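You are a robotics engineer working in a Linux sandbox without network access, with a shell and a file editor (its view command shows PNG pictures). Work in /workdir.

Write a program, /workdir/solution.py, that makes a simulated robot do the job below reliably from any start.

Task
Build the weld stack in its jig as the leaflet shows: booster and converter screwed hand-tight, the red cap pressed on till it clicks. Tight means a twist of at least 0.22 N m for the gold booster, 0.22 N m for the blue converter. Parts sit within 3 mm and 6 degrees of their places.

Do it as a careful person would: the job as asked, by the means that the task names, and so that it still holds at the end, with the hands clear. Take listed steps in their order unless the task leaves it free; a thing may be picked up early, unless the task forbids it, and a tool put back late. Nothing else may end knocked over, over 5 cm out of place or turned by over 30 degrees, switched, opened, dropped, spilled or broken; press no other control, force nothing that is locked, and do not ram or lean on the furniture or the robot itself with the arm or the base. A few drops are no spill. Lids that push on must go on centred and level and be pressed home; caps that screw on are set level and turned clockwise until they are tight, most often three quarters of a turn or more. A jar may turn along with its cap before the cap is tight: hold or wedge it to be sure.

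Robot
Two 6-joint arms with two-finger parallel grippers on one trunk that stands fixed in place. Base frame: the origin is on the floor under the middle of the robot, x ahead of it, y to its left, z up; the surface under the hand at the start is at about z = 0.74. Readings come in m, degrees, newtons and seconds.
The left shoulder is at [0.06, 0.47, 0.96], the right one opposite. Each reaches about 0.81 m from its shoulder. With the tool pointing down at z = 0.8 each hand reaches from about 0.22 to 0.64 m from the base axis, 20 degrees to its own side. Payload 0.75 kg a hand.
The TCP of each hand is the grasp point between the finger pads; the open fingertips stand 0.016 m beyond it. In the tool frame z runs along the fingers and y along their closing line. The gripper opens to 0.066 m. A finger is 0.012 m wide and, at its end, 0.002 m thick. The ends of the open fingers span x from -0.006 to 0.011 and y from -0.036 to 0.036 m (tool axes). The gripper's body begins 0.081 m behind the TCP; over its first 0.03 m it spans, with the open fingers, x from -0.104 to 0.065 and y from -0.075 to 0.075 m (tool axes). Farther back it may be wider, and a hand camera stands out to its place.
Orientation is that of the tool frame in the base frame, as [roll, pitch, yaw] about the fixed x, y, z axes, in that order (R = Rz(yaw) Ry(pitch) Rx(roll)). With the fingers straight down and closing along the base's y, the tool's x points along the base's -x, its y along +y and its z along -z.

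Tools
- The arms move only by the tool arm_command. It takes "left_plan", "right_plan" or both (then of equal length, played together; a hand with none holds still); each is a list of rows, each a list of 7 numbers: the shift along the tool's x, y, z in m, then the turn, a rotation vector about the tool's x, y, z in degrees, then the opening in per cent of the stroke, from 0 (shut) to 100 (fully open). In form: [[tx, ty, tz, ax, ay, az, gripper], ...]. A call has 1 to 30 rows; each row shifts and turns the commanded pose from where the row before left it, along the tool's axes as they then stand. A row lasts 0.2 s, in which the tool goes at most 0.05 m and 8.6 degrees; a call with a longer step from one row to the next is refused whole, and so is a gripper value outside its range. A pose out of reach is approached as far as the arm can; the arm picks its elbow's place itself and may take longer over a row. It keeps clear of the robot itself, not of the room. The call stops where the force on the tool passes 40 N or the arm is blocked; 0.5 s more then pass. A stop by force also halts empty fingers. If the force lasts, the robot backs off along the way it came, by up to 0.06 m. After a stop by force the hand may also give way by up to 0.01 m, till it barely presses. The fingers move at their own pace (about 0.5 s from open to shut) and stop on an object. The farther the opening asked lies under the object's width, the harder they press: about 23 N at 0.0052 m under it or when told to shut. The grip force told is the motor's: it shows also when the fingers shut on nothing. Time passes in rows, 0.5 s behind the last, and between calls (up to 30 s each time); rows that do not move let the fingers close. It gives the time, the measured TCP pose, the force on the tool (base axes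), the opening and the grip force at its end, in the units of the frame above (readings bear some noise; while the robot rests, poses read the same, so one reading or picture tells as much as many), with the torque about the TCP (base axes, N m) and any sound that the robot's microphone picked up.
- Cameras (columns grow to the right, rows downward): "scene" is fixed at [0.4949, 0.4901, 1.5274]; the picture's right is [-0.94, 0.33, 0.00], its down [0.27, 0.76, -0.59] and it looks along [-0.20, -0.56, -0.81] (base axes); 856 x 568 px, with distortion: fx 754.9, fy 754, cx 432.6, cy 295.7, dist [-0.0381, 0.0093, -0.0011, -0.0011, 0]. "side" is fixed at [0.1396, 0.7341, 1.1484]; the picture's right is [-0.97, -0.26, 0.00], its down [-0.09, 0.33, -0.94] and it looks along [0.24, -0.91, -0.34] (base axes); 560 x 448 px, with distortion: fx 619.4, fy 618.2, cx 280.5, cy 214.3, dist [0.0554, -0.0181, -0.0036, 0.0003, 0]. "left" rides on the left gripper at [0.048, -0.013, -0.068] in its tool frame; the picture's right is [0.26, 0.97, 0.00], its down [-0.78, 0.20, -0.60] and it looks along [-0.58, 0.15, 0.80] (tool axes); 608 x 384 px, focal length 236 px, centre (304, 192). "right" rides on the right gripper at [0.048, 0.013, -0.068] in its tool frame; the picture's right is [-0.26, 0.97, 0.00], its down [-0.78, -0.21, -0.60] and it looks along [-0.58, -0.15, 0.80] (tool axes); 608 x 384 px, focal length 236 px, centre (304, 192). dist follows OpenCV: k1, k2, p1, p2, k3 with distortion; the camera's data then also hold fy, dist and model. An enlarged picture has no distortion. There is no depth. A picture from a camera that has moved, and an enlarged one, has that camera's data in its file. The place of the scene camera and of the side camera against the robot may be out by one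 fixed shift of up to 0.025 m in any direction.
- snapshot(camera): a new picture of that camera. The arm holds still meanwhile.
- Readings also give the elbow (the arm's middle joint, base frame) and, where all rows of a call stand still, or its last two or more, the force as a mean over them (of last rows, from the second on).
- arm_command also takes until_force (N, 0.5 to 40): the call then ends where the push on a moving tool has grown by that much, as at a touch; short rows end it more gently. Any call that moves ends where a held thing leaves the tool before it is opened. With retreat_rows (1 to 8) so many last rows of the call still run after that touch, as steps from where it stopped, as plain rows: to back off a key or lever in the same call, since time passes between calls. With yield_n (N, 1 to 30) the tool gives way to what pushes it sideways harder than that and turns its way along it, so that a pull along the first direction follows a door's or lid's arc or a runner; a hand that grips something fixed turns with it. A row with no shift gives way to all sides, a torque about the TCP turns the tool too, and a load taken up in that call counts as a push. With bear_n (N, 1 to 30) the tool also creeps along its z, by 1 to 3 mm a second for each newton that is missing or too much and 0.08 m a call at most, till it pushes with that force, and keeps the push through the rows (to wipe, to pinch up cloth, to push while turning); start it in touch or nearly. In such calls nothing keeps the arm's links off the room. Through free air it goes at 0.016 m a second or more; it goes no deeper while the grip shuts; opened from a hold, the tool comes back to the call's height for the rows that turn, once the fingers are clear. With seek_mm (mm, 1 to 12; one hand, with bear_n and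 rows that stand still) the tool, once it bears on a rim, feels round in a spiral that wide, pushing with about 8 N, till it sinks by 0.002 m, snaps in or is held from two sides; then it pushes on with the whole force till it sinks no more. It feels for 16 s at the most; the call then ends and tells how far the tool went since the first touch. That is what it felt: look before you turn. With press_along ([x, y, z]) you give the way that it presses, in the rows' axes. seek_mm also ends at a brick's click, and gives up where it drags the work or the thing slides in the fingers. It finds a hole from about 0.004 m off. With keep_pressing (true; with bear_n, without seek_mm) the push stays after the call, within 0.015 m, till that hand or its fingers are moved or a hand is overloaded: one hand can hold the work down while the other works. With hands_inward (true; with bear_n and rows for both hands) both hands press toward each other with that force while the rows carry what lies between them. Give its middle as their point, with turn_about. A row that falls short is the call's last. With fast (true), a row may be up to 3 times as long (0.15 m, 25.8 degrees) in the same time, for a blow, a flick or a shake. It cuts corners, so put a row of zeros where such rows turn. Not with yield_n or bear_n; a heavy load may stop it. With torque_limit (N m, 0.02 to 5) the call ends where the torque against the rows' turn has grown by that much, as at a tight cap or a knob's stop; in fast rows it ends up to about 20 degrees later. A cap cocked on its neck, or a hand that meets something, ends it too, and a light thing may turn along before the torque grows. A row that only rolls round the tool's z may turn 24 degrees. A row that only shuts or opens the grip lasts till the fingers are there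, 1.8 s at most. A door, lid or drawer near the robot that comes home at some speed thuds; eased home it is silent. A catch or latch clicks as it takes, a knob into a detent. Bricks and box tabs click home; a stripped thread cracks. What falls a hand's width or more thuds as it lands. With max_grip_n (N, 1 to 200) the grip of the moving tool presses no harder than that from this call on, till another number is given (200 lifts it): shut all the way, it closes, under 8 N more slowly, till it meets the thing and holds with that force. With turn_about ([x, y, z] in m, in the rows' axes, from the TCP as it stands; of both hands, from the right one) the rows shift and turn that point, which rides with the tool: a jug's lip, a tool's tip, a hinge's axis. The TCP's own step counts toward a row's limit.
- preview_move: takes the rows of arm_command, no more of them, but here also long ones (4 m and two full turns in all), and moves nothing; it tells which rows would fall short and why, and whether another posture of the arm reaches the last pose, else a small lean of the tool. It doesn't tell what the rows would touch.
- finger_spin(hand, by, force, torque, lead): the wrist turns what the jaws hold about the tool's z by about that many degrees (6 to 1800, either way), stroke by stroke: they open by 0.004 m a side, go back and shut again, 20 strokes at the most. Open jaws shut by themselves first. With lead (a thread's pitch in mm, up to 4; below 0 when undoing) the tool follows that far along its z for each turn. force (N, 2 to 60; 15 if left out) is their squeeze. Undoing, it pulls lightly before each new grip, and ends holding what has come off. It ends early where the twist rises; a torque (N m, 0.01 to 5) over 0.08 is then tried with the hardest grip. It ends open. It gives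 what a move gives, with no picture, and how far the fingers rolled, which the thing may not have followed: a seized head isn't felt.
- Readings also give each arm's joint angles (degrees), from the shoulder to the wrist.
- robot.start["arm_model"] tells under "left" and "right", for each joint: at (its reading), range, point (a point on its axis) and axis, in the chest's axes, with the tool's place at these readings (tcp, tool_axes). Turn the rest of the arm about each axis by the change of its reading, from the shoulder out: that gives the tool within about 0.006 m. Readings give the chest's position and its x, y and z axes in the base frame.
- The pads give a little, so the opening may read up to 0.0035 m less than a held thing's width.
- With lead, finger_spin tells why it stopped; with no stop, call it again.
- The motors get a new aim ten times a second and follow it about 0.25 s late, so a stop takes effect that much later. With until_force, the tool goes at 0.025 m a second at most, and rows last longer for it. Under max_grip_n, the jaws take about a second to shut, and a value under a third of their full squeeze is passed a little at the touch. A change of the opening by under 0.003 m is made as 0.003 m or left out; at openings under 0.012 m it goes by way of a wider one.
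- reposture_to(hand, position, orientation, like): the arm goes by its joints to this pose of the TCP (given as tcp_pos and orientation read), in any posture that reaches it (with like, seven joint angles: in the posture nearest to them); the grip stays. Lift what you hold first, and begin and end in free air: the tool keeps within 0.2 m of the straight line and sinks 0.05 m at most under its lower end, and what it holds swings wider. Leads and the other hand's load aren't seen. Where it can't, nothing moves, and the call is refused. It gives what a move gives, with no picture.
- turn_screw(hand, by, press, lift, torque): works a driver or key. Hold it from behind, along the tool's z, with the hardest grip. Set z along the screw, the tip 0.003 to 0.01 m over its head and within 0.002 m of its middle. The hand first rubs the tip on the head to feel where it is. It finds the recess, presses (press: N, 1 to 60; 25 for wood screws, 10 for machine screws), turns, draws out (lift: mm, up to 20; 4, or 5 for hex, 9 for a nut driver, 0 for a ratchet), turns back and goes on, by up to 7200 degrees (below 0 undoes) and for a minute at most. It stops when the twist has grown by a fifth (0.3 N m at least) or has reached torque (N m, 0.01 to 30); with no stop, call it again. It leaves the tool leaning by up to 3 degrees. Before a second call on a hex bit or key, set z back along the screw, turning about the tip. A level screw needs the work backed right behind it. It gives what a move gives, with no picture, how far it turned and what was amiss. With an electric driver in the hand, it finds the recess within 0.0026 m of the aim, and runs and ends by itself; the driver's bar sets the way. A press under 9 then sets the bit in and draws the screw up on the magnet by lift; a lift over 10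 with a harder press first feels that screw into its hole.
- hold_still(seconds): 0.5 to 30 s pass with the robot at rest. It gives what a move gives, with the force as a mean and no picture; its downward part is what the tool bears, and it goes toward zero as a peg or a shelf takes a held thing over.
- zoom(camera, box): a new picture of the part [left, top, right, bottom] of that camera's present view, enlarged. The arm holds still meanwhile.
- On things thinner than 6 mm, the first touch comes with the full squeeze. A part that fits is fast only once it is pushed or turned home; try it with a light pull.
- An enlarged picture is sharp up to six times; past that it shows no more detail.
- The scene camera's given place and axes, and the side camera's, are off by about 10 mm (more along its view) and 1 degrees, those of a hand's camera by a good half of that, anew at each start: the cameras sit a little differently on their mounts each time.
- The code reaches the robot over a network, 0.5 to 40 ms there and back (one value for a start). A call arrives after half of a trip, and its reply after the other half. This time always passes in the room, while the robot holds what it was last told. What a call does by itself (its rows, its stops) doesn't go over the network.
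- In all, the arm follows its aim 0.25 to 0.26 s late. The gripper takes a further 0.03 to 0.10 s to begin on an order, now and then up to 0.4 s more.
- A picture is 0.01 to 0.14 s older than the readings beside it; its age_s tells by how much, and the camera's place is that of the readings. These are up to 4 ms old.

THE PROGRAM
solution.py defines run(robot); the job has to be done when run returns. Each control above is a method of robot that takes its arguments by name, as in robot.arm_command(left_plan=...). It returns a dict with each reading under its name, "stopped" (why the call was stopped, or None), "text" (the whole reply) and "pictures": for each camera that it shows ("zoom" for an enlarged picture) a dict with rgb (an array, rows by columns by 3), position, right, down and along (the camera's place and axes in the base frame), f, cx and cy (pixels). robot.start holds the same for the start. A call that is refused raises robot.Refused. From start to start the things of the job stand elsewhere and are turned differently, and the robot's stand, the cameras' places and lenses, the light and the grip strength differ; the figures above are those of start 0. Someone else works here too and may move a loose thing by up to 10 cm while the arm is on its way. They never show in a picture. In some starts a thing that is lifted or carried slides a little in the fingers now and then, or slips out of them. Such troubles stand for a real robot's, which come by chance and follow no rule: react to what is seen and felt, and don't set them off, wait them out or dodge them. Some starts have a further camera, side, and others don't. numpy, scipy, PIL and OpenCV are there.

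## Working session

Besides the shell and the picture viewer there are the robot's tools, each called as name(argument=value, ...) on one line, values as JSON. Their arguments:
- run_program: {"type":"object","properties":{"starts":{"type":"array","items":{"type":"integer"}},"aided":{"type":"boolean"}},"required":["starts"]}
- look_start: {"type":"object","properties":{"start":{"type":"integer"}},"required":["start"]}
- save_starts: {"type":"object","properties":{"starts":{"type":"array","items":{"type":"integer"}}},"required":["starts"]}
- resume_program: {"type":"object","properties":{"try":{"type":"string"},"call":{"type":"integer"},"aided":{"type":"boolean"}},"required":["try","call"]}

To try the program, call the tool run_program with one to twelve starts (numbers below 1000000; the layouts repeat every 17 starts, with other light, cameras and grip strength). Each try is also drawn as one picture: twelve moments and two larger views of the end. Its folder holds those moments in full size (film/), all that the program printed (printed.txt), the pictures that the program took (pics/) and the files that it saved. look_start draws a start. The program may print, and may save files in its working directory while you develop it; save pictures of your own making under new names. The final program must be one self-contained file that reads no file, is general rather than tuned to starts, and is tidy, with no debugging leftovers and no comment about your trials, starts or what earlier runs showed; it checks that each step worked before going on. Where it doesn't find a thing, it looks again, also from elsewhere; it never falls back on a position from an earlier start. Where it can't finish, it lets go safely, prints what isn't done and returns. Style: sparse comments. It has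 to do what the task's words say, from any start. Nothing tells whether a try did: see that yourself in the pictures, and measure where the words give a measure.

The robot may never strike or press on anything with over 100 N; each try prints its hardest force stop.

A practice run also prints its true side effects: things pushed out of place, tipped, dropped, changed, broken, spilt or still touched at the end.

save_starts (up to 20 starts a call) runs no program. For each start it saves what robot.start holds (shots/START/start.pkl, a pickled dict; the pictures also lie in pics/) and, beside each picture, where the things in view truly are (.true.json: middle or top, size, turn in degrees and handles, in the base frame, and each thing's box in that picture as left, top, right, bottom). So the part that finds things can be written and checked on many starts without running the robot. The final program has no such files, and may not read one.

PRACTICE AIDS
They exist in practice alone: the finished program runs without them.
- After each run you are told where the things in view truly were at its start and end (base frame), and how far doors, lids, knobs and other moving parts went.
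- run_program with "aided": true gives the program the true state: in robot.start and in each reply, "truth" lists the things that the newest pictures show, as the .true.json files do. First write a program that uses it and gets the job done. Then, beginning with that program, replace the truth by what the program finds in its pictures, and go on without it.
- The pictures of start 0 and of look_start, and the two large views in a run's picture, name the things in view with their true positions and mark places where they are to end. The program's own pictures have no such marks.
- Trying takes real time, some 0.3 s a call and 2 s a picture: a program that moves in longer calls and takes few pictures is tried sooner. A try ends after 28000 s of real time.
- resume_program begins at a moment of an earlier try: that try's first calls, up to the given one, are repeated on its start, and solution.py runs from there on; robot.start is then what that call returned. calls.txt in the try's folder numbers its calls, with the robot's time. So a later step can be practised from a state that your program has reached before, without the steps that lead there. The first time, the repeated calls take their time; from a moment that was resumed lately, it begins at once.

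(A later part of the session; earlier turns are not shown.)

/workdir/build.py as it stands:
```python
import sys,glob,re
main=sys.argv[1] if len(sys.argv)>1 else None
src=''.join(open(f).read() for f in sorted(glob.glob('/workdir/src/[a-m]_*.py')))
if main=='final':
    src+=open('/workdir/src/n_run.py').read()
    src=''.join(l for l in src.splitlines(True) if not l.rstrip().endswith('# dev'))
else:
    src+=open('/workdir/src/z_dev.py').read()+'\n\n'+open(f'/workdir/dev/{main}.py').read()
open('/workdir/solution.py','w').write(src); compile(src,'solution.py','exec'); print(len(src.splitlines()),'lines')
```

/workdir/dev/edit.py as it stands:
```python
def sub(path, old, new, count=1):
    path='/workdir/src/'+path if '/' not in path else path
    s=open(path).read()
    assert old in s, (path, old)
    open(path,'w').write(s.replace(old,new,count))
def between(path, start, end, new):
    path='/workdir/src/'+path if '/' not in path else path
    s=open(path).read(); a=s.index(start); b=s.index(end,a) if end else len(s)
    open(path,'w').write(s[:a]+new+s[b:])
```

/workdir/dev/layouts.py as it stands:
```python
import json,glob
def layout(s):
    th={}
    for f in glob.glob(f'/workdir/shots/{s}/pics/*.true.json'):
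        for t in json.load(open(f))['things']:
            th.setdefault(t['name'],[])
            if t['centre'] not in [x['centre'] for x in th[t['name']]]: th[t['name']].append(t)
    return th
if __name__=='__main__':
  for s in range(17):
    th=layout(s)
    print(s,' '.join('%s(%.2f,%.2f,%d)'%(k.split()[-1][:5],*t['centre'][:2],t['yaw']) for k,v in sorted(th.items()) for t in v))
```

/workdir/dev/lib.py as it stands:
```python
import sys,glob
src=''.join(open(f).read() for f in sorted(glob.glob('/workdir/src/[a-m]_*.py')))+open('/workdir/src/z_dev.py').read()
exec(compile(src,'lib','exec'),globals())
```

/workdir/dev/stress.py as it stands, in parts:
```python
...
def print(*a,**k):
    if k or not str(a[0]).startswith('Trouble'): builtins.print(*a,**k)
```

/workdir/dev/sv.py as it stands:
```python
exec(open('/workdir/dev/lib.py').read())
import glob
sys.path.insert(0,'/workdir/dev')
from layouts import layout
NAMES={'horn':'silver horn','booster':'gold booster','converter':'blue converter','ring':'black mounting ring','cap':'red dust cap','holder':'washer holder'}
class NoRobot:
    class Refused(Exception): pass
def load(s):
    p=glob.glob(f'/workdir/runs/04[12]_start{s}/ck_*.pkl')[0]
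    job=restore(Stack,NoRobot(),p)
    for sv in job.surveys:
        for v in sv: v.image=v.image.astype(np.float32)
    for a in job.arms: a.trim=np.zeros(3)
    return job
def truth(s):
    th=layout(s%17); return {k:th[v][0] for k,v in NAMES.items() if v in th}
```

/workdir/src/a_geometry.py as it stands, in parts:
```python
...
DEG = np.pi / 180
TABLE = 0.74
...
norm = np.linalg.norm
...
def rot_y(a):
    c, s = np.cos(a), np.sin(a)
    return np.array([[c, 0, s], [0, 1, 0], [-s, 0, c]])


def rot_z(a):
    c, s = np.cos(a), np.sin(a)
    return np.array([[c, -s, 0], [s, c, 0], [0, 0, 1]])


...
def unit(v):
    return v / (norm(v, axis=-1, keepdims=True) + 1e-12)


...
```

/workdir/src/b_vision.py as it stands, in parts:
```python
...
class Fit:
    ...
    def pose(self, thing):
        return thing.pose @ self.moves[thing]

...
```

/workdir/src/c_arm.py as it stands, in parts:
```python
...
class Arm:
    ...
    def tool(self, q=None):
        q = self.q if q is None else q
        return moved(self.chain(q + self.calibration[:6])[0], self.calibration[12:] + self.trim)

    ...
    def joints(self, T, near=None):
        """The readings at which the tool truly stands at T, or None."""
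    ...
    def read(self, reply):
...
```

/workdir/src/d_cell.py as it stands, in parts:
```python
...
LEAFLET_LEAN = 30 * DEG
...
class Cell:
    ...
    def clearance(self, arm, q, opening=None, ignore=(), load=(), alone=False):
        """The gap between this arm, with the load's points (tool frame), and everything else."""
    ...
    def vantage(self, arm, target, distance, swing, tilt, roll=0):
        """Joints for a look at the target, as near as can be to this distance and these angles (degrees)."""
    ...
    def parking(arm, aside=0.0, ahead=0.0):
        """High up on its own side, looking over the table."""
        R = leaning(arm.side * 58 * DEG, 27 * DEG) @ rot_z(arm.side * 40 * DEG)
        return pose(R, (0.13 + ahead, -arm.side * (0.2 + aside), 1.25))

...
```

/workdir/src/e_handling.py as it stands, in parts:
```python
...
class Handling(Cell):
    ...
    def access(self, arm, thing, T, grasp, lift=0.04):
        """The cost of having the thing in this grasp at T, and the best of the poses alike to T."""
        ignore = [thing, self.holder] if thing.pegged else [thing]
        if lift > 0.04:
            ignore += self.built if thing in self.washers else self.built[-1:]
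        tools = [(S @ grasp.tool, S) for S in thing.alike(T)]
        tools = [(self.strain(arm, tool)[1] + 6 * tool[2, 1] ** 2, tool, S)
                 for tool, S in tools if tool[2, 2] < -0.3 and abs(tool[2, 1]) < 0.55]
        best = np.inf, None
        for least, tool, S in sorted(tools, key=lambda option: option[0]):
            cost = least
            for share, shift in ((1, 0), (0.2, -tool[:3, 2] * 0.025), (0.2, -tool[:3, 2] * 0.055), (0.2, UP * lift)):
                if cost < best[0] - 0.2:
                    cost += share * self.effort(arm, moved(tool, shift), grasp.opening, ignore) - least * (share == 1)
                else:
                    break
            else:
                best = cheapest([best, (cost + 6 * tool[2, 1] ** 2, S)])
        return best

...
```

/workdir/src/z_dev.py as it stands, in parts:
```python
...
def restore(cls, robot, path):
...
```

run_program(starts=[92,93,94,95,96,97,98,99,100,101], aided=true)

```text
start 92: the program crashed; ended at 376 s after 313 calls; force stops 0; side effects: none; picture: runs/053_start92/film.png
truly, at the start (base frame, m): silver horn middle [0.497, -0.033, 0.778], turned -61.0 degrees; copper washer middle [0.391, 0.185, 0.756], turned -74.0 degrees; black mounting ring middle [0.289, 0.161, 0.747], turned 25.0 degrees; copper washer middle [0.406, 0.129, 0.756], turned -74.0 degrees; gold booster middle [0.431, -0.257, 0.761], turned 25.0 degrees; blue converter middle [0.474, -0.139, 0.761], turned 33.0 degrees; red dust cap middle [0.257, -0.338, 0.748], turned 32.0 degrees; washer holder middle [0.399, 0.157, 0.749], turned -74.0 degrees; leaflet middle [0.654, 0.084, 0.873], turned -91.0 degrees
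truly, at the end (base frame, m): silver horn middle [0.415, -0.01, 0.789], turned -90.0 degrees; copper washer middle [0.391, 0.185, 0.756], turned -74.0 degrees; black mounting ring middle [0.289, 0.161, 0.747], turned 25.0 degrees; copper washer middle [0.406, 0.129, 0.756], turned -74.0 degrees; gold booster middle [0.431, -0.257, 0.761], turned 25.0 degrees; blue converter middle [0.474, -0.139, 0.761], turned 33.0 degrees; red dust cap middle [0.257, -0.338, 0.748], turned 32.0 degrees
['first washer', 'horn', 'cap']
Traceback (most recent call last):
  File "solution.py", line 1976, in run
    job.build(step); job.done=2*k+2; checkpoint(job,step.thing.name+' fast')
    ~~~~~~~~~^^^^^^
  File "solution.py", line 1819, in build
    self.persist(self.place, step)
    ~~~~~~~~~~~~^^^^^^^^^^^^^^^^^^
  File "solution.py", line 1812, in persist
    return action(*arguments)
  File "solution.py", line 1696, in place
    thing, move = self.next_move(step)
                  ~~~~~~~~~~~~~~^^^^^^
  File "solution.py", line 1678, in next_move
    if move := self.plan(thing, step.seat(), step.gate + 0.041):
               ~~~~~~~~~^^^^^^^^^^^^^^^^^^^^^^^^^^^^^^^^^^^^^^^
  File "solution.py", line 1399, in plan
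    places, taking = dict(enumerate(self.resting_places(thing))), self.takings(thing)
                                                                  ~~~~~~~~~~~~^^^^^^^
  File "solution.py", line 1388, in takings
    return {(arm, grasp): self.access(arm, thing, thing.pose, grasp) for arm in self.arms for grasp in options}
                          ~~~~~~~~~~~^^^^^^^^^^^^^^^^^^^^^^^^^^^^^^^
  File "solution.py", line 1344, in access
    ignore = [thing] + [self.holder] * thing.pegged
                       ~~~~~~~~~~~~~~^~~~~~~~~~~~~~
TypeError: can't multiply sequence by non-int of type 'numpy.bool'

start 93: the program crashed; ended at 284 s after 243 calls; force stops 0; side effects: none; picture: runs/053_start93/film.png
truly, at the start (base frame, m): silver horn middle [0.335, 0.103, 0.778], turned 173.0 degrees; copper washer middle [0.465, 0.099, 0.756], turned -85.0 degrees; black mounting ring middle [0.35, -0.049, 0.747], turned 147.0 degrees; copper washer middle [0.471, 0.042, 0.756], turned -85.0 degrees; gold booster middle [0.576, -0.104, 0.761], turned 120.0 degrees; blue converter middle [0.29, -0.144, 0.761], turned 125.0 degrees; red dust cap middle [0.305, -0.247, 0.748], turned 32.0 degrees; washer holder middle [0.468, 0.071, 0.749], turned -85.0 degrees
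truly, at the end (base frame, m): silver horn middle [0.465, -0.16, 0.789], turned 90.0 degrees; copper washer middle [0.465, 0.099, 0.756], turned -85.0 degrees; black mounting ring middle [0.35, -0.049, 0.747], turned 147.0 degrees; copper washer middle [0.471, 0.042, 0.756], turned -85.0 degrees; gold booster middle [0.576, -0.104, 0.761], turned 120.0 degrees; blue converter middle [0.29, -0.144, 0.761], turned 125.0 degrees; red dust cap middle [0.305, -0.247, 0.748], turned 32.0 degrees
['first washer', 'converter', 'cap']
Traceback (most recent call last):
  File "solution.py", line 1976, in run
    job.build(step); job.done=2*k+2; checkpoint(job,step.thing.name+' fast')
    ~~~~~~~~~^^^^^^
  File "solution.py", line 1819, in build
    self.persist(self.place, step)
    ~~~~~~~~~~~~^^^^^^^^^^^^^^^^^^
  File "solution.py", line 1812, in persist
    return action(*arguments)
  File "solution.py", line 1696, in place
    thing, move = self.next_move(step)
                  ~~~~~~~~~~~~~~^^^^^^
  File "solution.py", line 1678, in next_move
    if move := self.plan(thing, step.seat(), step.gate + 0.041):
               ~~~~~~~~~^^^^^^^^^^^^^^^^^^^^^^^^^^^^^^^^^^^^^^^
  File "solution.py", line 1399, in plan
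    places, taking = dict(enumerate(self.resting_places(thing))), self.takings(thing)
                                                                  ~~~~~~~~~~~~^^^^^^^
  File "solution.py", line 1388, in takings
    return {(arm, grasp): self.access(arm, thing, thing.pose, grasp) for arm in self.arms for grasp in options}
                          ~~~~~~~~~~~^^^^^^^^^^^^^^^^^^^^^^^^^^^^^^^
  File "solution.py", line 1344, in access
    ignore = [thing] + [self.holder] * thing.pegged
                       ~~~~~~~~~~~~~~^~~~~~~~~~~~~~
TypeError: can't multiply sequence by non-int of type 'numpy.bool'

start 94: the program crashed; ended at 432 s after 380 calls; force stops 0; side effects: none; picture: runs/053_start94/film.png
truly, at the start (base frame, m): silver horn middle [0.343, -0.035, 0.778], turned -10.0 degrees; copper washer middle [0.436, 0.059, 0.756], turned -64.0 degrees; black mounting ring middle [0.313, 0.105, 0.747], turned 68.0 degrees; copper washer middle [0.462, 0.006, 0.756], turned -64.0 degrees; gold booster middle [0.597, -0.435, 0.761], turned 138.0 degrees; blue converter middle [0.575, -0.156, 0.761], turned 48.0 degrees; red dust cap middle [0.393, -0.448, 0.748], turned -61.0 degrees; washer holder middle [0.449, 0.032, 0.749], turned -64.0 degrees; leaflet middle [0.734, -0.16, 0.873], turned -90.0 degrees
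truly, at the end (base frame, m): silver horn middle [0.465, -0.16, 0.789], turned 90.0 degrees; copper washer middle [0.436, 0.059, 0.756], turned -64.0 degrees; black mounting ring middle [0.313, 0.105, 0.747], turned 68.0 degrees; copper washer middle [0.462, 0.006, 0.756], turned -64.0 degrees; gold booster middle [0.597, -0.435, 0.761], turned 138.0 degrees; blue converter middle [0.525, -0.326, 0.777], turned -159.0 degrees; red dust cap middle [0.393, -0.448, 0.748], turned -61.0 degrees
['first washer', 'ring', 'cap']
Traceback (most recent call last):
  File "solution.py", line 1976, in run
    job.build(step); job.done=2*k+2; checkpoint(job,step.thing.name+' fast')
    ~~~~~~~~~^^^^^^
  File "solution.py", line 1819, in build
    self.persist(self.place, step)
    ~~~~~~~~~~~~^^^^^^^^^^^^^^^^^^
  File "solution.py", line 1812, in persist
    return action(*arguments)
  File "solution.py", line 1696, in place
    thing, move = self.next_move(step)
                  ~~~~~~~~~~~~~~^^^^^^
  File "solution.py", line 1678, in next_move
    if move := self.plan(thing, step.seat(), step.gate + 0.041):
               ~~~~~~~~~^^^^^^^^^^^^^^^^^^^^^^^^^^^^^^^^^^^^^^^
  File "solution.py", line 1399, in plan
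    places, taking = dict(enumerate(self.resting_places(thing))), self.takings(thing)
                                                                  ~~~~~~~~~~~~^^^^^^^
  File "solution.py", line 1388, in takings
    return {(arm, grasp): self.access(arm, thing, thing.pose, grasp) for arm in self.arms for grasp in options}
                          ~~~~~~~~~~~^^^^^^^^^^^^^^^^^^^^^^^^^^^^^^^
  File "solution.py", line 1344, in access
    ignore = [thing] + [self.holder] * thing.pegged
                       ~~~~~~~~~~~~~~^~~~~~~~~~~~~~
TypeError: can't multiply sequence by non-int of type 'numpy.bool'

start 95: the program crashed; ended at 281 s after 230 calls; force stops 0; side effects: none; picture: runs/053_start95/film.png
truly, at the start (base frame, m): silver horn middle [0.347, -0.022, 0.778], turned 133.0 degrees; copper washer middle [0.551, 0.15, 0.756], turned -72.0 degrees; black mounting ring middle [0.344, 0.117, 0.747], turned 55.0 degrees; copper washer middle [0.568, 0.094, 0.756], turned -72.0 degrees; gold booster middle [0.415, -0.285, 0.761], turned -106.0 degrees; blue converter middle [0.572, -0.207, 0.761], turned -116.0 degrees; red dust cap middle [0.36, -0.17, 0.748], turned -32.0 degrees; washer holder middle [0.56, 0.122, 0.749], turned -72.0 degrees; leaflet middle [0.725, -0.013, 0.873], turned -88.0 degrees
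truly, at the end (base frame, m): silver horn middle [0.465, -0.11, 0.789], turned 90.0 degrees; copper washer middle [0.551, 0.15, 0.756], turned -72.0 degrees; black mounting ring middle [0.344, 0.117, 0.747], turned 55.0 degrees; copper washer middle [0.568, 0.094, 0.756], turned -72.0 degrees; gold booster middle [0.415, -0.285, 0.761], turned -106.0 degrees; blue converter middle [0.572, -0.207, 0.761], turned -116.0 degrees; red dust cap middle [0.36, -0.17, 0.748], turned -32.0 degrees
['second washer', 'converter', 'cap']
Traceback (most recent call last):
  File "solution.py", line 1976, in run
    job.build(step); job.done=2*k+2; checkpoint(job,step.thing.name+' fast')
    ~~~~~~~~~^^^^^^
  File "solution.py", line 1819, in build
    self.persist(self.place, step)
    ~~~~~~~~~~~~^^^^^^^^^^^^^^^^^^
  File "solution.py", line 1812, in persist
    return action(*arguments)
  File "solution.py", line 1696, in place
    thing, move = self.next_move(step)
                  ~~~~~~~~~~~~~~^^^^^^
  File "solution.py", line 1678, in next_move
    if move := self.plan(thing, step.seat(), step.gate + 0.041):
               ~~~~~~~~~^^^^^^^^^^^^^^^^^^^^^^^^^^^^^^^^^^^^^^^
  File "solution.py", line 1399, in plan
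    places, taking = dict(enumerate(self.resting_places(thing))), self.takings(thing)
                                                                  ~~~~~~~~~~~~^^^^^^^
  File "solution.py", line 1388, in takings
    return {(arm, grasp): self.access(arm, thing, thing.pose, grasp) for arm in self.arms for grasp in options}
                          ~~~~~~~~~~~^^^^^^^^^^^^^^^^^^^^^^^^^^^^^^^
  File "solution.py", line 1344, in access
    ignore = [thing] + [self.holder] * thing.pegged
                       ~~~~~~~~~~~~~~^~~~~~~~~~~~~~
TypeError: can't multiply sequence by non-int of type 'numpy.bool'

start 96: the program ran to its end; ended at 2770 s after 1547 calls; force stops 5, the hardest at 43 N; side effects: stack horn on the floor; picture: runs/053_start96/film.png
truly, at the start (base frame, m): silver horn middle [0.466, 0.306, 0.778], turned -34.0 degrees; copper washer middle [0.626, 0.204, 0.756], turned -98.0 degrees; black mounting ring middle [0.304, 0.096, 0.747], turned 81.0 degrees; copper washer middle [0.617, 0.146, 0.756], turned -98.0 degrees; gold booster middle [0.495, -0.149, 0.761], turned 66.0 degrees; blue converter middle [0.315, -0.129, 0.761], turned -177.0 degrees; red dust cap middle [0.427, -0.11, 0.748], turned -177.0 degrees; washer holder middle [0.621, 0.175, 0.749], turned -98.0 degrees
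truly, at the end (base frame, m): silver horn middle [0.771, 0.438, 0.02], turned -63.0 degrees; copper washer middle [0.626, 0.204, 0.756], turned -98.0 degrees; black mounting ring middle [0.302, 0.103, 0.747], turned 152.0 degrees; copper washer middle [0.617, 0.146, 0.756], turned -98.0 degrees; gold booster middle [0.495, -0.149, 0.761], turned 66.0 degrees; blue converter middle [0.315, -0.129, 0.761], turned -177.0 degrees; red dust cap middle [0.427, -0.11, 0.748], turned -177.0 degrees
['second washer', 'horn', 'cap']
RESULT failed horn

start 97: the program crashed; ended at 283 s after 242 calls; force stops 0; side effects: none; picture: runs/053_start97/film.png
truly, at the start (base frame, m): silver horn middle [0.433, 0.172, 0.778], turned -100.0 degrees; copper washer middle [0.548, 0.132, 0.756], turned -87.0 degrees; black mounting ring middle [0.312, 0.062, 0.747], turned -103.0 degrees; copper washer middle [0.552, 0.074, 0.756], turned -87.0 degrees; gold booster middle [0.55, -0.057, 0.761], turned -38.0 degrees; blue converter middle [0.521, -0.208, 0.761], turned -55.0 degrees; red dust cap middle [0.466, -0.288, 0.748], turned 125.0 degrees; washer holder middle [0.55, 0.103, 0.749], turned -87.0 degrees
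truly, at the end (base frame, m): silver horn middle [0.465, -0.01, 0.789], turned -90.0 degrees; copper washer middle [0.548, 0.132, 0.756], turned -87.0 degrees; black mounting ring middle [0.312, 0.062, 0.747], turned -103.0 degrees; copper washer middle [0.552, 0.074, 0.756], turned -87.0 degrees; gold booster middle [0.55, -0.057, 0.761], turned -38.0 degrees; blue converter middle [0.521, -0.208, 0.761], turned -55.0 degrees; red dust cap middle [0.466, -0.288, 0.748], turned 125.0 degrees
['first washer', 'booster', 'cap']
Traceback (most recent call last):
  File "solution.py", line 1976, in run
    job.build(step); job.done=2*k+2; checkpoint(job,step.thing.name+' fast')
    ~~~~~~~~~^^^^^^
  File "solution.py", line 1819, in build
    self.persist(self.place, step)
    ~~~~~~~~~~~~^^^^^^^^^^^^^^^^^^
  File "solution.py", line 1812, in persist
    return action(*arguments)
  File "solution.py", line 1696, in place
    thing, move = self.next_move(step)
                  ~~~~~~~~~~~~~~^^^^^^
  File "solution.py", line 1678, in next_move
    if move := self.plan(thing, step.seat(), step.gate + 0.041):
               ~~~~~~~~~^^^^^^^^^^^^^^^^^^^^^^^^^^^^^^^^^^^^^^^
  File "solution.py", line 1399, in plan
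    places, taking = dict(enumerate(self.resting_places(thing))), self.takings(thing)
                                                                  ~~~~~~~~~~~~^^^^^^^
  File "solution.py", line 1388, in takings
    return {(arm, grasp): self.access(arm, thing, thing.pose, grasp) for arm in self.arms for grasp in options}
                          ~~~~~~~~~~~^^^^^^^^^^^^^^^^^^^^^^^^^^^^^^^
  File "solution.py", line 1344, in access
    ignore = [thing] + [self.holder] * thing.pegged
                       ~~~~~~~~~~~~~~^~~~~~~~~~~~~~
TypeError: can't multiply sequence by non-int of type 'numpy.bool'

start 98: the program crashed; ended at 548 s after 478 calls; force stops 0; side effects: none; picture: runs/053_start98/film.png
truly, at the start (base frame, m): silver horn middle [0.348, 0.033, 0.778], turned 169.0 degrees; copper washer middle [0.441, 0.171, 0.756], turned -90.0 degrees; black mounting ring middle [0.574, -0.037, 0.747], turned -54.0 degrees; copper washer middle [0.441, 0.113, 0.756], turned -90.0 degrees; gold booster middle [0.307, -0.188, 0.761], turned 88.0 degrees; blue converter middle [0.393, -0.161, 0.761], turned 161.0 degrees; red dust cap middle [0.556, -0.127, 0.748], turned 26.0 degrees; washer holder middle [0.441, 0.142, 0.749], turned -90.0 degrees
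truly, at the end (base frame, m): silver horn middle [0.465, -0.109, 0.789], turned -90.0 degrees; copper washer middle [0.441, 0.171, 0.756], turned -90.0 degrees; black mounting ring middle [0.561, -0.402, 0.747], turned -50.0 degrees; copper washer middle [0.441, 0.113, 0.756], turned -90.0 degrees; gold booster middle [0.307, -0.188, 0.761], turned 88.0 degrees; blue converter middle [0.393, -0.161, 0.761], turned 161.0 degrees; red dust cap middle [0.556, -0.127, 0.748], turned 26.0 degrees
['first washer', 'horn', 'cap']
Traceback (most recent call last):
  File "solution.py", line 1976, in run
    job.build(step); job.done=2*k+2; checkpoint(job,step.thing.name+' fast')
    ~~~~~~~~~^^^^^^
  File "solution.py", line 1819, in build
    self.persist(self.place, step)
    ~~~~~~~~~~~~^^^^^^^^^^^^^^^^^^
  File "solution.py", line 1812, in persist
    return action(*arguments)
  File "solution.py", line 1696, in place
    thing, move = self.next_move(step)
                  ~~~~~~~~~~~~~~^^^^^^
  File "solution.py", line 1678, in next_move
    if move := self.plan(thing, step.seat(), step.gate + 0.041):
               ~~~~~~~~~^^^^^^^^^^^^^^^^^^^^^^^^^^^^^^^^^^^^^^^
  File "solution.py", line 1399, in plan
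    places, taking = dict(enumerate(self.resting_places(thing))), self.takings(thing)
                                                                  ~~~~~~~~~~~~^^^^^^^
  File "solution.py", line 1388, in takings
    return {(arm, grasp): self.access(arm, thing, thing.pose, grasp) for arm in self.arms for grasp in options}
                          ~~~~~~~~~~~^^^^^^^^^^^^^^^^^^^^^^^^^^^^^^^
  File "solution.py", line 1344, in access
    ignore = [thing] + [self.holder] * thing.pegged
                       ~~~~~~~~~~~~~~^~~~~~~~~~~~~~
TypeError: can't multiply sequence by non-int of type 'numpy.bool'

start 99: the program crashed; ended at 388 s after 326 calls; force stops 0; side effects: none; picture: runs/053_start99/film.png
truly, at the start (base frame, m): silver horn middle [0.33, -0.057, 0.778], turned 50.0 degrees; copper washer middle [0.465, 0.253, 0.756], turned -126.0 degrees; black mounting ring middle [0.335, 0.049, 0.747], turned 98.0 degrees; copper washer middle [0.431, 0.207, 0.756], turned -126.0 degrees; gold booster middle [0.289, -0.282, 0.761], turned -139.0 degrees; blue converter middle [0.575, -0.101, 0.761], turned -95.0 degrees; red dust cap middle [0.557, 0.096, 0.748], turned -77.0 degrees; washer holder middle [0.448, 0.23, 0.749], turned -126.0 degrees
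truly, at the end (base frame, m): silver horn middle [0.465, -0.009, 0.789], turned 90.0 degrees; copper washer middle [0.465, 0.253, 0.756], turned -126.0 degrees; black mounting ring middle [0.335, 0.049, 0.747], turned 98.0 degrees; copper washer middle [0.431, 0.207, 0.756], turned -126.0 degrees; gold booster middle [0.289, -0.282, 0.761], turned -139.0 degrees; blue converter middle [0.575, -0.101, 0.761], turned -95.0 degrees; red dust cap middle [0.557, 0.096, 0.748], turned -77.0 degrees
['first washer', 'horn', 'cap']
Traceback (most recent call last):
  File "solution.py", line 1976, in run
    job.build(step); job.done=2*k+2; checkpoint(job,step.thing.name+' fast')
    ~~~~~~~~~^^^^^^
  File "solution.py", line 1819, in build
    self.persist(self.place, step)
    ~~~~~~~~~~~~^^^^^^^^^^^^^^^^^^
  File "solution.py", line 1812, in persist
    return action(*arguments)
  File "solution.py", line 1696, in place
    thing, move = self.next_move(step)
                  ~~~~~~~~~~~~~~^^^^^^
  File "solution.py", line 1678, in next_move
    if move := self.plan(thing, step.seat(), step.gate + 0.041):
               ~~~~~~~~~^^^^^^^^^^^^^^^^^^^^^^^^^^^^^^^^^^^^^^^
  File "solution.py", line 1399, in plan
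    places, taking = dict(enumerate(self.resting_places(thing))), self.takings(thing)
                                                                  ~~~~~~~~~~~~^^^^^^^
  File "solution.py", line 1388, in takings
    return {(arm, grasp): self.access(arm, thing, thing.pose, grasp) for arm in self.arms for grasp in options}
                          ~~~~~~~~~~~^^^^^^^^^^^^^^^^^^^^^^^^^^^^^^^
  File "solution.py", line 1344, in access
    ignore = [thing] + [self.holder] * thing.pegged
                       ~~~~~~~~~~~~~~^~~~~~~~~~~~~~
TypeError: can't multiply sequence by non-int of type 'numpy.bool'

start 100: the program crashed; ended at 278 s after 231 calls; force stops 0; side effects: none; picture: runs/053_start100/film.png
truly, at the start (base frame, m): silver horn middle [0.36, 0.105, 0.778], turned 164.0 degrees; copper washer middle [0.56, 0.158, 0.756], turned -97.0 degrees; black mounting ring middle [0.387, 0.221, 0.747], turned 178.0 degrees; copper washer middle [0.553, 0.101, 0.756], turned -97.0 degrees; gold booster middle [0.385, -0.385, 0.761], turned -118.0 degrees; blue converter middle [0.608, -0.141, 0.761], turned 36.0 degrees; red dust cap middle [0.484, -0.353, 0.748], turned 85.0 degrees; washer holder middle [0.557, 0.129, 0.749], turned -97.0 degrees; leaflet middle [0.777, -0.053, 0.873], turned -91.0 degrees
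truly, at the end (base frame, m): silver horn middle [0.515, -0.06, 0.789], turned 90.0 degrees; copper washer middle [0.56, 0.158, 0.756], turned -97.0 degrees; black mounting ring middle [0.387, 0.221, 0.747], turned 178.0 degrees; copper washer middle [0.553, 0.101, 0.756], turned -97.0 degrees; gold booster middle [0.385, -0.385, 0.761], turned -118.0 degrees; blue converter middle [0.608, -0.141, 0.761], turned 36.0 degrees; red dust cap middle [0.484, -0.353, 0.748], turned 85.0 degrees
['second washer', 'converter', 'cap']
Traceback (most recent call last):
  File "solution.py", line 1976, in run
    job.build(step); job.done=2*k+2; checkpoint(job,step.thing.name+' fast')
    ~~~~~~~~~^^^^^^
  File "solution.py", line 1819, in build
    self.persist(self.place, step)
    ~~~~~~~~~~~~^^^^^^^^^^^^^^^^^^
  File "solution.py", line 1812, in persist
    return action(*arguments)
  File "solution.py", line 1696, in place
    thing, move = self.next_move(step)
                  ~~~~~~~~~~~~~~^^^^^^
  File "solution.py", line 1678, in next_move
    if move := self.plan(thing, step.seat(), step.gate + 0.041):
               ~~~~~~~~~^^^^^^^^^^^^^^^^^^^^^^^^^^^^^^^^^^^^^^^
  File "solution.py", line 1399, in plan
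    places, taking = dict(enumerate(self.resting_places(thing))), self.takings(thing)
                                                                  ~~~~~~~~~~~~^^^^^^^
  File "solution.py", line 1388, in takings
    return {(arm, grasp): self.access(arm, thing, thing.pose, grasp) for arm in self.arms for grasp in options}
                          ~~~~~~~~~~~^^^^^^^^^^^^^^^^^^^^^^^^^^^^^^^
  File "solution.py", line 1344, in access
    ignore = [thing] + [self.holder] * thing.pegged
                       ~~~~~~~~~~~~~~^~~~~~~~~~~~~~
TypeError: can't multiply sequence by non-int of type 'numpy.bool'

start 101: the program crashed; ended at 288 s after 245 calls; force stops 0; side effects: none; picture: runs/053_start101/film.png
truly, at the start (base frame, m): silver horn middle [0.496, 0.246, 0.778], turned -123.0 degrees; copper washer middle [0.498, 0.125, 0.756], turned -79.0 degrees; black mounting ring middle [0.262, 0.202, 0.747], turned 10.0 degrees; copper washer middle [0.508, 0.068, 0.756], turned -79.0 degrees; gold booster middle [0.288, -0.086, 0.761], turned -125.0 degrees; blue converter middle [0.518, -0.161, 0.761], turned 146.0 degrees; red dust cap middle [0.405, -0.215, 0.748], turned -134.0 degrees; washer holder middle [0.503, 0.096, 0.749], turned -79.0 degrees; leaflet middle [0.676, -0.116, 0.873], turned -90.0 degrees
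truly, at the end (base frame, m): silver horn middle [0.415, -0.06, 0.789], turned 90.0 degrees; copper washer middle [0.498, 0.125, 0.756], turned -79.0 degrees; black mounting ring middle [0.262, 0.202, 0.747], turned 10.0 degrees; copper washer middle [0.508, 0.068, 0.756], turned -79.0 degrees; gold booster middle [0.288, -0.086, 0.761], turned -125.0 degrees; blue converter middle [0.518, -0.161, 0.761], turned 146.0 degrees; red dust cap middle [0.405, -0.215, 0.748], turned -134.0 degrees
['first washer', 'booster', 'cap']
Traceback (most recent call last):
  File "solution.py", line 1976, in run
    job.build(step); job.done=2*k+2; checkpoint(job,step.thing.name+' fast')
    ~~~~~~~~~^^^^^^
  File "solution.py", line 1819, in build
    self.persist(self.place, step)
    ~~~~~~~~~~~~^^^^^^^^^^^^^^^^^^
  File "solution.py", line 1812, in persist
    return action(*arguments)
  File "solution.py", line 1696, in place
    thing, move = self.next_move(step)
                  ~~~~~~~~~~~~~~^^^^^^
  File "solution.py", line 1678, in next_move
    if move := self.plan(thing, step.seat(), step.gate + 0.041):
               ~~~~~~~~~^^^^^^^^^^^^^^^^^^^^^^^^^^^^^^^^^^^^^^^
  File "solution.py", line 1399, in plan
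    places, taking = dict(enumerate(self.resting_places(thing))), self.takings(thing)
                                                                  ~~~~~~~~~~~~^^^^^^^
  File "solution.py", line 1388, in takings
    return {(arm, grasp): self.access(arm, thing, thing.pose, grasp) for arm in self.arms for grasp in options}
                          ~~~~~~~~~~~^^^^^^^^^^^^^^^^^^^^^^^^^^^^^^^
  File "solution.py", line 1344, in access
    ignore = [thing] + [self.holder] * thing.pegged
                       ~~~~~~~~~~~~~~^~~~~~~~~~~~~~
TypeError: can't multiply sequence by non-int of type 'numpy.bool'
```

```bash
cd /workdir && python3 - <<'E'
exec(open('dev/edit.py').read())
sub('e_handling.py','''ignore = [thing] + [self.holder] * thing.pegged''','''ignore = [thing, self.holder] if thing.pegged else [thing]''')
E
python3 build.py final; grep -v "scene\|jig |" runs/053_start96/log.txt | sed -n '1,200p' | grep -v "^\[[0-9]* [0-9]*s\] \(fingers\|find jig\)" | cut -c1-165 | head -90; grep horn runs/053_start96/truth.txt | awk 'NR<60' | tr '\n' ' ' | sed 's/silver horn//g' | cut -c1-2500
```

```text
1810 lines
[75 86s] CHECKPOINT calibrated 75
[80 88s] leaflet [ 0.5862 -0.12   -0.0233] 140.0
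[86 95s] inspect holder colour 0.65 at [0.628 0.169 0.751] tilt 0 | holder 0.77 ; holder 0.64
[92 101s] inspect first washer colour 0.96 at [0.632 0.199 0.756] tilt 0 | first washer 0.67 ; first washer 0.68
[92 101s] pegged True [ 1.3 58.9]
[98 109s] inspect second washer colour 0.96 at [0.623 0.142 0.756] tilt 0 | second washer 0.68 ; second washer 0.70
[98 109s] pegged True [0.9]
[105 118s] inspect ring colour 0.72 at [0.31  0.092 0.747] tilt 0 | ring 0.75 ; ring 0.76
[111 128s] inspect horn colour 0.93 at [0.473 0.302 0.778] tilt 0 | horn 0.61 ; horn 0.69
[117 139s] inspect cap colour 0.96 at [ 0.431 -0.114  0.748] tilt 0 | cap 0.61 ; cap 0.63
[123 148s] inspect booster colour 0.99 at [ 0.5   -0.154  0.761] tilt 101 | booster 0.74 ; booster 0.74
[129 159s] inspect converter colour 0.81 at [ 0.32  -0.132  0.761] tilt 90 | converter 0.76 ; converter 0.68
[136 170s] plan horn cost 2.7 take 1.3 left 46 0 True [ 0.4705 -0.0145  0.7497] [0. 0. 1.]
[140 176s] before horn | horn 0.60
[157 199s] short -0.0 miss [ 0.4 -0.4  0.  -0.  -0.   0.2]
[163 206s] HEARD thud
[164 208s] TROUBLE INJECTED drop of horn
[177 227s] gauge horn | jig 0.80 horn 0.43 ; jig 0.74 horn 0.33
[189 239s] inspect horn colour 0.30 at [0.202 0.251 0.763] tilt 86 | horn 0.32 ; horn 0.27
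[196 252s] inspect horn colour 0.29 at [0.218 0.245 0.788] tilt 73 | horn 0.22 ; horn 0.30
[203 266s] inspect horn colour 0.78 at [0.547 0.374 0.768] tilt 68 | horn 0.29 ; horn 0.15
[210 279s] inspect horn colour 0.99 at [0.526 0.385 0.761] tilt 78 | horn 0.12 ; horn 0.20
[217 293s] inspect horn colour 0.00 at [0.367 0.31  0.759] tilt 77 | horn 0.28 ; horn 0.04
[225 308s] inspect horn colour 0.27 at [0.364 0.318 0.763] tilt 99 | horn 0.27 ; horn 0.22
[226 315s] TROUBLE the right arm was stopped: stopped (right hand): the arm was blocked; the commanded pose is now the measured one
[246 338s] inspect horn colour 0.66 at [0.388 0.376 0.756] tilt 99 | horn 0.31 ; horn 0.19
[253 351s] inspect horn colour 0.19 at [0.354 0.362 0.78 ] tilt 71 | horn 0.19 ; horn 0.36
[260 365s] inspect horn colour 0.33 at [0.386 0.384 0.731] tilt 96 | horn 0.42 ; horn 0.44
[267 378s] inspect horn colour 0.29 at [0.385 0.401 0.761] tilt 78 | horn 0.14 ; horn 0.38
[268 384s] TROUBLE the right arm was stopped: stopped (right hand): the force on the tool passed its limit at 40 N (the readings are from after the stop); the comman
[288 408s] inspect horn colour 0.25 at [0.386 0.32  0.765] tilt 103 | horn 0.11 ; horn 0.18
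[296 423s] inspect horn colour 0.48 at [0.365 0.287 0.77 ] tilt 92 | horn 0.04 ; horn 0.34
[303 436s] inspect horn colour 0.90 at [0.573 0.376 0.767] tilt 66 | horn 0.35 ; horn 0.21
[310 449s] inspect horn colour 0.99 at [0.571 0.375 0.768] tilt 80 | horn 0.11 ; horn 0.13
[317 462s] inspect horn colour 0.00 at [0.626 0.257 0.749] tilt 89 | horn 0.22 ; horn 0.11
[324 475s] inspect horn colour 0.00 at [0.641 0.261 0.762] tilt 81 | horn 0.17 ; horn 0.13
[331 488s] inspect horn colour 0.69 at [0.598 0.371 0.751] tilt 98 | horn 0.30 ; horn 0.13
[338 502s] inspect horn colour 0.86 at [0.548 0.376 0.764] tilt 91 | horn 0.42 ; horn 0.16
[345 515s] inspect horn colour 0.99 at [0.532 0.385 0.761] tilt 78 | horn 0.12 ; horn 0.21
[352 528s] inspect horn colour 0.25 at [0.783 0.33  0.76 ] tilt 78 | horn 0.18 ; horn 0.38
[359 541s] inspect horn colour 0.90 at [0.594 0.374 0.772] tilt 73 | horn 0.34 ; horn 0.16
[366 555s] inspect horn colour 0.25 at [0.204 0.256 0.76 ] tilt 78 | horn 0.24 ; horn 0.40
[373 569s] inspect horn colour 0.29 at [0.217 0.243 0.785] tilt 77 | horn 0.18 ; horn 0.38
[385 585s] inspect horn colour 0.90 at [0.555 0.379 0.771] tilt 100 | horn 0.28 ; horn 0.16
[392 598s] inspect horn colour 0.99 at [0.541 0.374 0.771] tilt 74 | horn 0.10 ; horn 0.21
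[399 611s] inspect horn colour 0.74 at [0.591 0.378 0.756] tilt 89 | horn 0.40 ; horn 0.15
[406 626s] inspect horn colour 0.14 at [0.38  0.325 0.763] tilt 103 | horn 0.10 ; horn 0.21
[414 641s] inspect horn colour 0.00 at [0.349 0.279 0.761] tilt 78 | horn 0.19 ; horn 0.23
[421 655s] inspect horn colour 0.70 at [0.512 0.378 0.768] tilt 90 | horn 0.12 ; horn 0.33
[428 668s] inspect horn colour 0.90 at [0.504 0.368 0.746] tilt 88 | horn 0.17 ; horn 0.21
[435 683s] inspect horn colour 0.20 at [0.203 0.264 0.763] tilt 85 | horn 0.33 ; horn 0.27
[442 697s] inspect horn colour 0.82 at [0.208 0.237 0.749] tilt 81 | horn 0.04 ; horn 0.55
[449 711s] inspect horn colour 0.33 at [0.774 0.336 0.768] tilt 71 | horn 0.20 ; horn 0.36
[456 724s] inspect horn colour 0.86 at [0.511 0.375 0.768] tilt 65 | horn 0.28 ; horn 0.21
[463 738s] inspect horn colour 0.95 at [0.481 0.355 0.789] tilt 93 | horn 0.04 ; horn 0.27
[470 752s] inspect horn colour 0.82 at [0.41  0.366 0.771] tilt 89 | horn 0.31 ; horn 0.10
[477 766s] inspect horn colour 0.99 at [0.413 0.363 0.777] tilt 92 | horn 0.08 ; horn 0.37
[491 784s] inspect horn colour 0.86 at [0.549 0.374 0.767] tilt 89 | horn 0.47 ; horn 0.14
[498 796s] inspect horn colour 0.99 at [0.533 0.373 0.77 ] tilt 77 | horn 0.10 ; horn 0.20
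[505 809s] inspect horn colour 0.82 at [0.465 0.365 0.772] tilt 83 | horn 0.28 ; horn 0.13
[512 823s] inspect horn colour 0.99 at [0.446 0.362 0.79 ] tilt 96 | horn 0.05 ; horn 0.38
[519 836s] inspect horn colour 0.00 at [0.406 0.307 0.766] tilt 95 | horn 0.32 ; horn 0.04
[527 850s] inspect horn colour 0.13 at [0.423 0.31  0.759] tilt 93 | horn 0.17 ; horn 0.25
[528 856s] TROUBLE the right arm was stopped: stopped (right hand): the force on the tool passed its limit at 43 N (the readings are from after the stop); the comman
[548 880s] inspect horn colour 0.30 at [0.202 0.253 0.764] tilt 86 | horn 0.31 ; horn 0.27
[555 894s] inspect horn colour 0.29 at [0.214 0.241 0.793] tilt 76 | horn 0.22 ; horn 0.32
[562 907s] inspect horn colour 0.90 at [0.55  0.372 0.782] tilt 64 | horn 0.24 ; horn 0.19
[569 920s] inspect horn colour 0.99 at [0.517 0.376 0.76 ] tilt 87 | horn 0.13 ; horn 0.18
[576 933s] inspect horn colour 0.26 at [0.38  0.327 0.764] tilt 101 | horn 0.13 ; horn 0.20
[584 948s] inspect horn colour 0.00 at [0.373 0.287 0.747] tilt 104 | horn 0.11 ; horn 0.25
[591 962s] inspect horn colour 0.82 at [0.408 0.367 0.768] tilt 87 | horn 0.27 ; horn 0.12
[598 976s] inspect horn colour 0.99 at [0.404 0.341 0.789] tilt 89 | horn 0.07 ; horn 0.41
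[605 990s] inspect horn colour 0.86 at [0.586 0.376 0.761] tilt 71 | horn 0.37 ; horn 0.18
[612 1003s] inspect horn colour 0.90 at [0.58  0.373 0.769] tilt 69 | horn 0.25 ; horn 0.16
[619 1015s] inspect horn colour 0.90 at [0.555 0.362 0.749] tilt 87 | horn 0.13 ; horn 0.16
[626 1029s] inspect horn colour 0.78 at [0.502 0.369 0.757] tilt 92 | horn 0.29 ; horn 0.13
[633 1042s] inspect horn colour 0.90 at [0.481 0.361 0.766] tilt 90 | horn 0.04 ; horn 0.32
[640 1056s] inspect horn colour 0.40 at [0.203 0.241 0.755] tilt 95 | horn 0.33 ; horn 0.26
[647 1069s] inspect horn colour 0.78 at [0.208 0.232 0.771] tilt 81 | horn 0.08 ; horn 0.50
[659 1086s] inspect horn colour 0.00 at [0.349 0.309 0.763] tilt 97 | horn 0.28 ; horn 0.03
[667 1102s] inspect horn colour 0.00 at [0.348 0.279 0.761] tilt 78 | horn 0.20 ; horn 0.21
[674 1116s] inspect horn colour 0.86 at [0.578 0.368 0.766] tilt 88 | horn 0.30 ; horn 0.19
[681 1130s] inspect horn colour 0.25 at [0.561 0.33  0.735] tilt 88 | horn 0.11 ; horn 0.12
[688 1145s] inspect horn colour 0.90 at [0.588 0.375 0.762] tilt 70 | horn 0.37 ; horn 0.16
[695 1160s] inspect horn colour 0.23 at [0.212 0.224 0.737] tilt 79 | horn 0.17 ; horn 0.44
[702 1174s] inspect horn colour 0.74 at [0.209 0.23  0.772] tilt 81 | horn 0.11 ; horn 0.50
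[709 1188s] inspect horn colour 0.03 at [0.506 0.325 0.758] tilt 75 | horn 0.40 ; horn 0.13
[716 1201s] inspect horn colour 0.99 at [0.505 0.368 0.765] tilt 87 | horn 0.13 ; horn 0.26
[723 1216s] inspect horn colour 0.82 at [0.404 0.365 0.774] tilt 89 | horn 0.28 ; horn 0.12
[730 1230s] inspect horn colour 0.99 at [0.404 0.339 0.792] tilt 91 | horn 0.07 ; horn 0.42
[1]  (0.466, 0.306, 0.778) -34.0 0 [159]  (0.466, 0.306, 0.779) -34.0 0 [161]  (0.463, 0.306, 0.816) -34.0 1 [162]  (0.471, 0.306, 0.816) -34.0 2 [163]  (0.646, 0.447, 0.046) -124.0 130 [164]  (0.771, 0.438, 0.02) -63.0 78 
```

View /workdir/runs/053_start96/film.png

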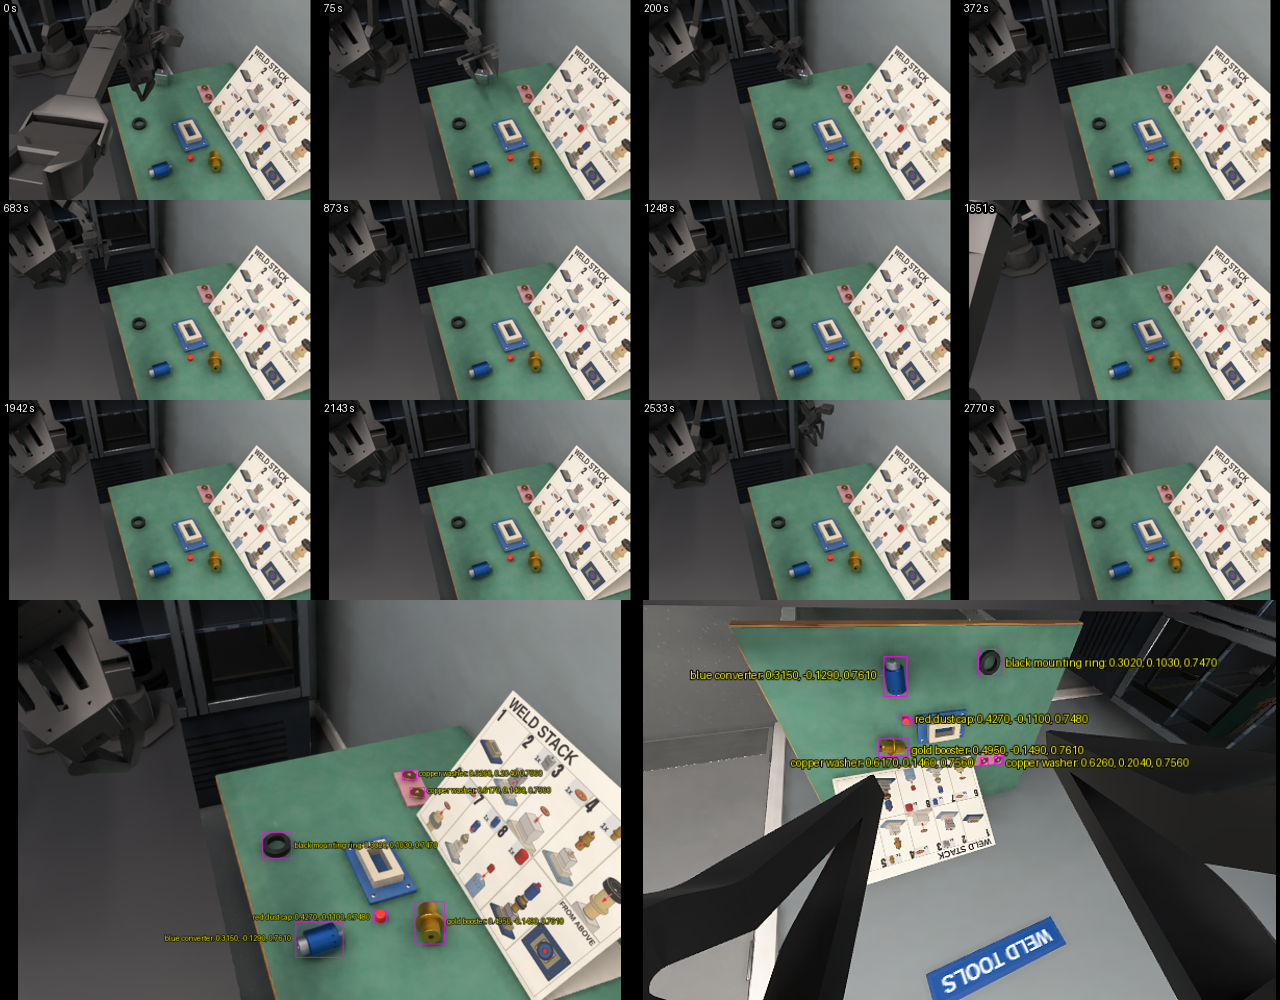

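```bash
cd /workdir && grep -n "stopped" runs/053_start96/log.txt | cut -c1-140; sed -n '218,230p' runs/053_start96/calls.txt | cut -c1-330; grep "ring" runs/053_start96/truth.txt; grep -n "refused" runs/053_start96/detail.txt | cut -c1-250 | head -8
```

```text
50:[226 315s] TROUBLE the right arm was stopped: stopped (right hand): the arm was blocked; the commanded pose is now the measured one
56:[268 384s] TROUBLE the right arm was stopped: stopped (right hand): the force on the tool passed its limit at 40 N (the readings are from
93:[528 856s] TROUBLE the right arm was stopped: stopped (right hand): the force on the tool passed its limit at 43 N (the readings are from
122:[731 1236s] TROUBLE the right arm was stopped: stopped (right hand): the force on the tool passed its limit at 40 N (the readings are fr
190:[1207 2131s] TROUBLE the right arm was stopped: stopped (right hand): the arm was blocked; the commanded pose is now the measured one
196:[1246 2200s] TROUBLE the right arm was stopped: stopped (right hand): the force on the tool passed its limit at 40 N (the readings are f
238:[1538 2756s] TROUBLE the right arm was stopped: stopped (right hand): the force on the tool passed its limit at 40 N (the readings are f
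218 300.4 s reposture_to
219 302.8 s reposture_to
220 303.8 s hold_still
221 303.8 s zoom
222 305.9 s reposture_to
223 306.9 s reposture_to
224 307.9 s hold_still
225 307.9 s zoom
226 314.6 s reposture_to
227 317.1 s hold_still
228 317.8 s reposture_to
229 318.6 s arm_command
230 319.5 s arm_command
[1] black mounting ring (0.304, 0.096, 0.747) 81.0 0
[528] black mounting ring (0.309, 0.11, 0.747) 150.0 0
[529] black mounting ring (0.304, 0.106, 0.755) 152.0 18
[530] black mounting ring (0.304, 0.105, 0.747) 151.0 0
[533] black mounting ring (0.302, 0.103, 0.747) 152.0 0
```

```bash
cd /workdir && cat > /tmp/v.py <<'E'
exec(open('/workdir/dev/sv.py').read())
job=restore(Stack,NoRobot(),'/workdir/runs/053_start96/ck_75.pkl')
job.leaflet.pose=pose(rot_z(-.0233) @ rot_y(LEAFLET_LEAN), (.5862,-.12, TABLE)) @ pose(p=(0.1, 0, 0))
arm=job.arms[0]; park=arm.joints(job.parking(arm)); print('park',(park/DEG).round())
for p in ((.364,.31),(.385,.39),(.41,.31),(.41,.35)):
    q=job.vantage(arm,np.array([*p,.77]),.22,30,25); print(p,(q/DEG).round(),arm.tool(q)[:3,3])
    path=np.array([arm.tool(x)[:3,3] for x in np.linspace(q,park,12)]); w=unit(path[-1]-path[0]); d=path-path[0]
    print('   dev',norm(d-np.outer(d@w,w),axis=1).round(2),'z',path[:,2].round(2))
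    print('   clear',np.round([job.clearance(arm,x) for x in np.linspace(q,park,12)],2))
E
python3 /tmp/v.py; ls runs/053_start96/pics | sed -n '1,3p'; ls runs/053_start96/pics | wc -l
```

```text
park [ 82. -22.  77.  -7. 100.  62.]
(0.364, 0.31) [ 60.  63.  36.  37.  39. -44.] [0.3596 0.1997 0.8715]
   dev [0.   0.04 0.07 0.09 0.1  0.11 0.11 0.1  0.08 0.06 0.03 0.  ] z [0.87 0.92 0.97 1.02 1.06 1.1  1.14 1.17 1.2  1.22 1.24 1.25]
   clear [0.02 0.07 0.12 0.12 0.08 0.06 0.08 0.11 0.14 0.18 0.23 0.28]
(0.385, 0.39) [ 66.  58.  37.  15.  35. -13.] [0.3343 0.2171 0.9103]
   dev [0.   0.03 0.06 0.07 0.09 0.09 0.09 0.08 0.07 0.05 0.03 0.  ] z [0.91 0.96 1.   1.05 1.09 1.12 1.16 1.18 1.21 1.23 1.24 1.25]
   clear [0.06 0.1  0.12 0.1  0.06 0.05 0.07 0.1  0.14 0.18 0.23 0.28]
(0.41, 0.31) [ 62.  63.  36.  15.  32. -14.] [0.3756 0.2051 0.8715]
   dev [0.   0.04 0.06 0.09 0.1  0.11 0.11 0.1  0.08 0.06 0.03 0.  ] z [0.87 0.92 0.97 1.02 1.07 1.11 1.14 1.18 1.2  1.22 1.24 1.25]
   clear [0.02 0.07 0.12 0.12 0.09 0.06 0.07 0.1  0.14 0.18 0.23 0.28]
(0.41, 0.35) [ 63.  62.  33.  14.  35. -13.] [0.3648 0.2119 0.8909]
   dev [0.   0.03 0.06 0.08 0.1  0.1  0.1  0.09 0.08 0.06 0.03 0.  ] z [0.89 0.94 0.99 1.04 1.08 1.12 1.15 1.18 1.21 1.23 1.24 1.25]
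   clear [0.04 0.08 0.13 0.11 0.07 0.05 0.07 0.1  0.14 0.18 0.23 0.28]
000_left.json
000_left.png
000_right.json
890
```

```bash
cd /workdir && cat > solution.py <<'E'
from PIL import Image
def run(robot):
    print({k: v for k, v in robot.start.items() if k.startswith(("right_", "left_j", "left_tcp"))})
    print(robot.start["text"][:400])
    Image.fromarray(robot.snapshot(camera="scene")["pictures"]["scene"]["rgb"].astype("uint8")).save("stop.png")
E
```

```text
(no output)
```

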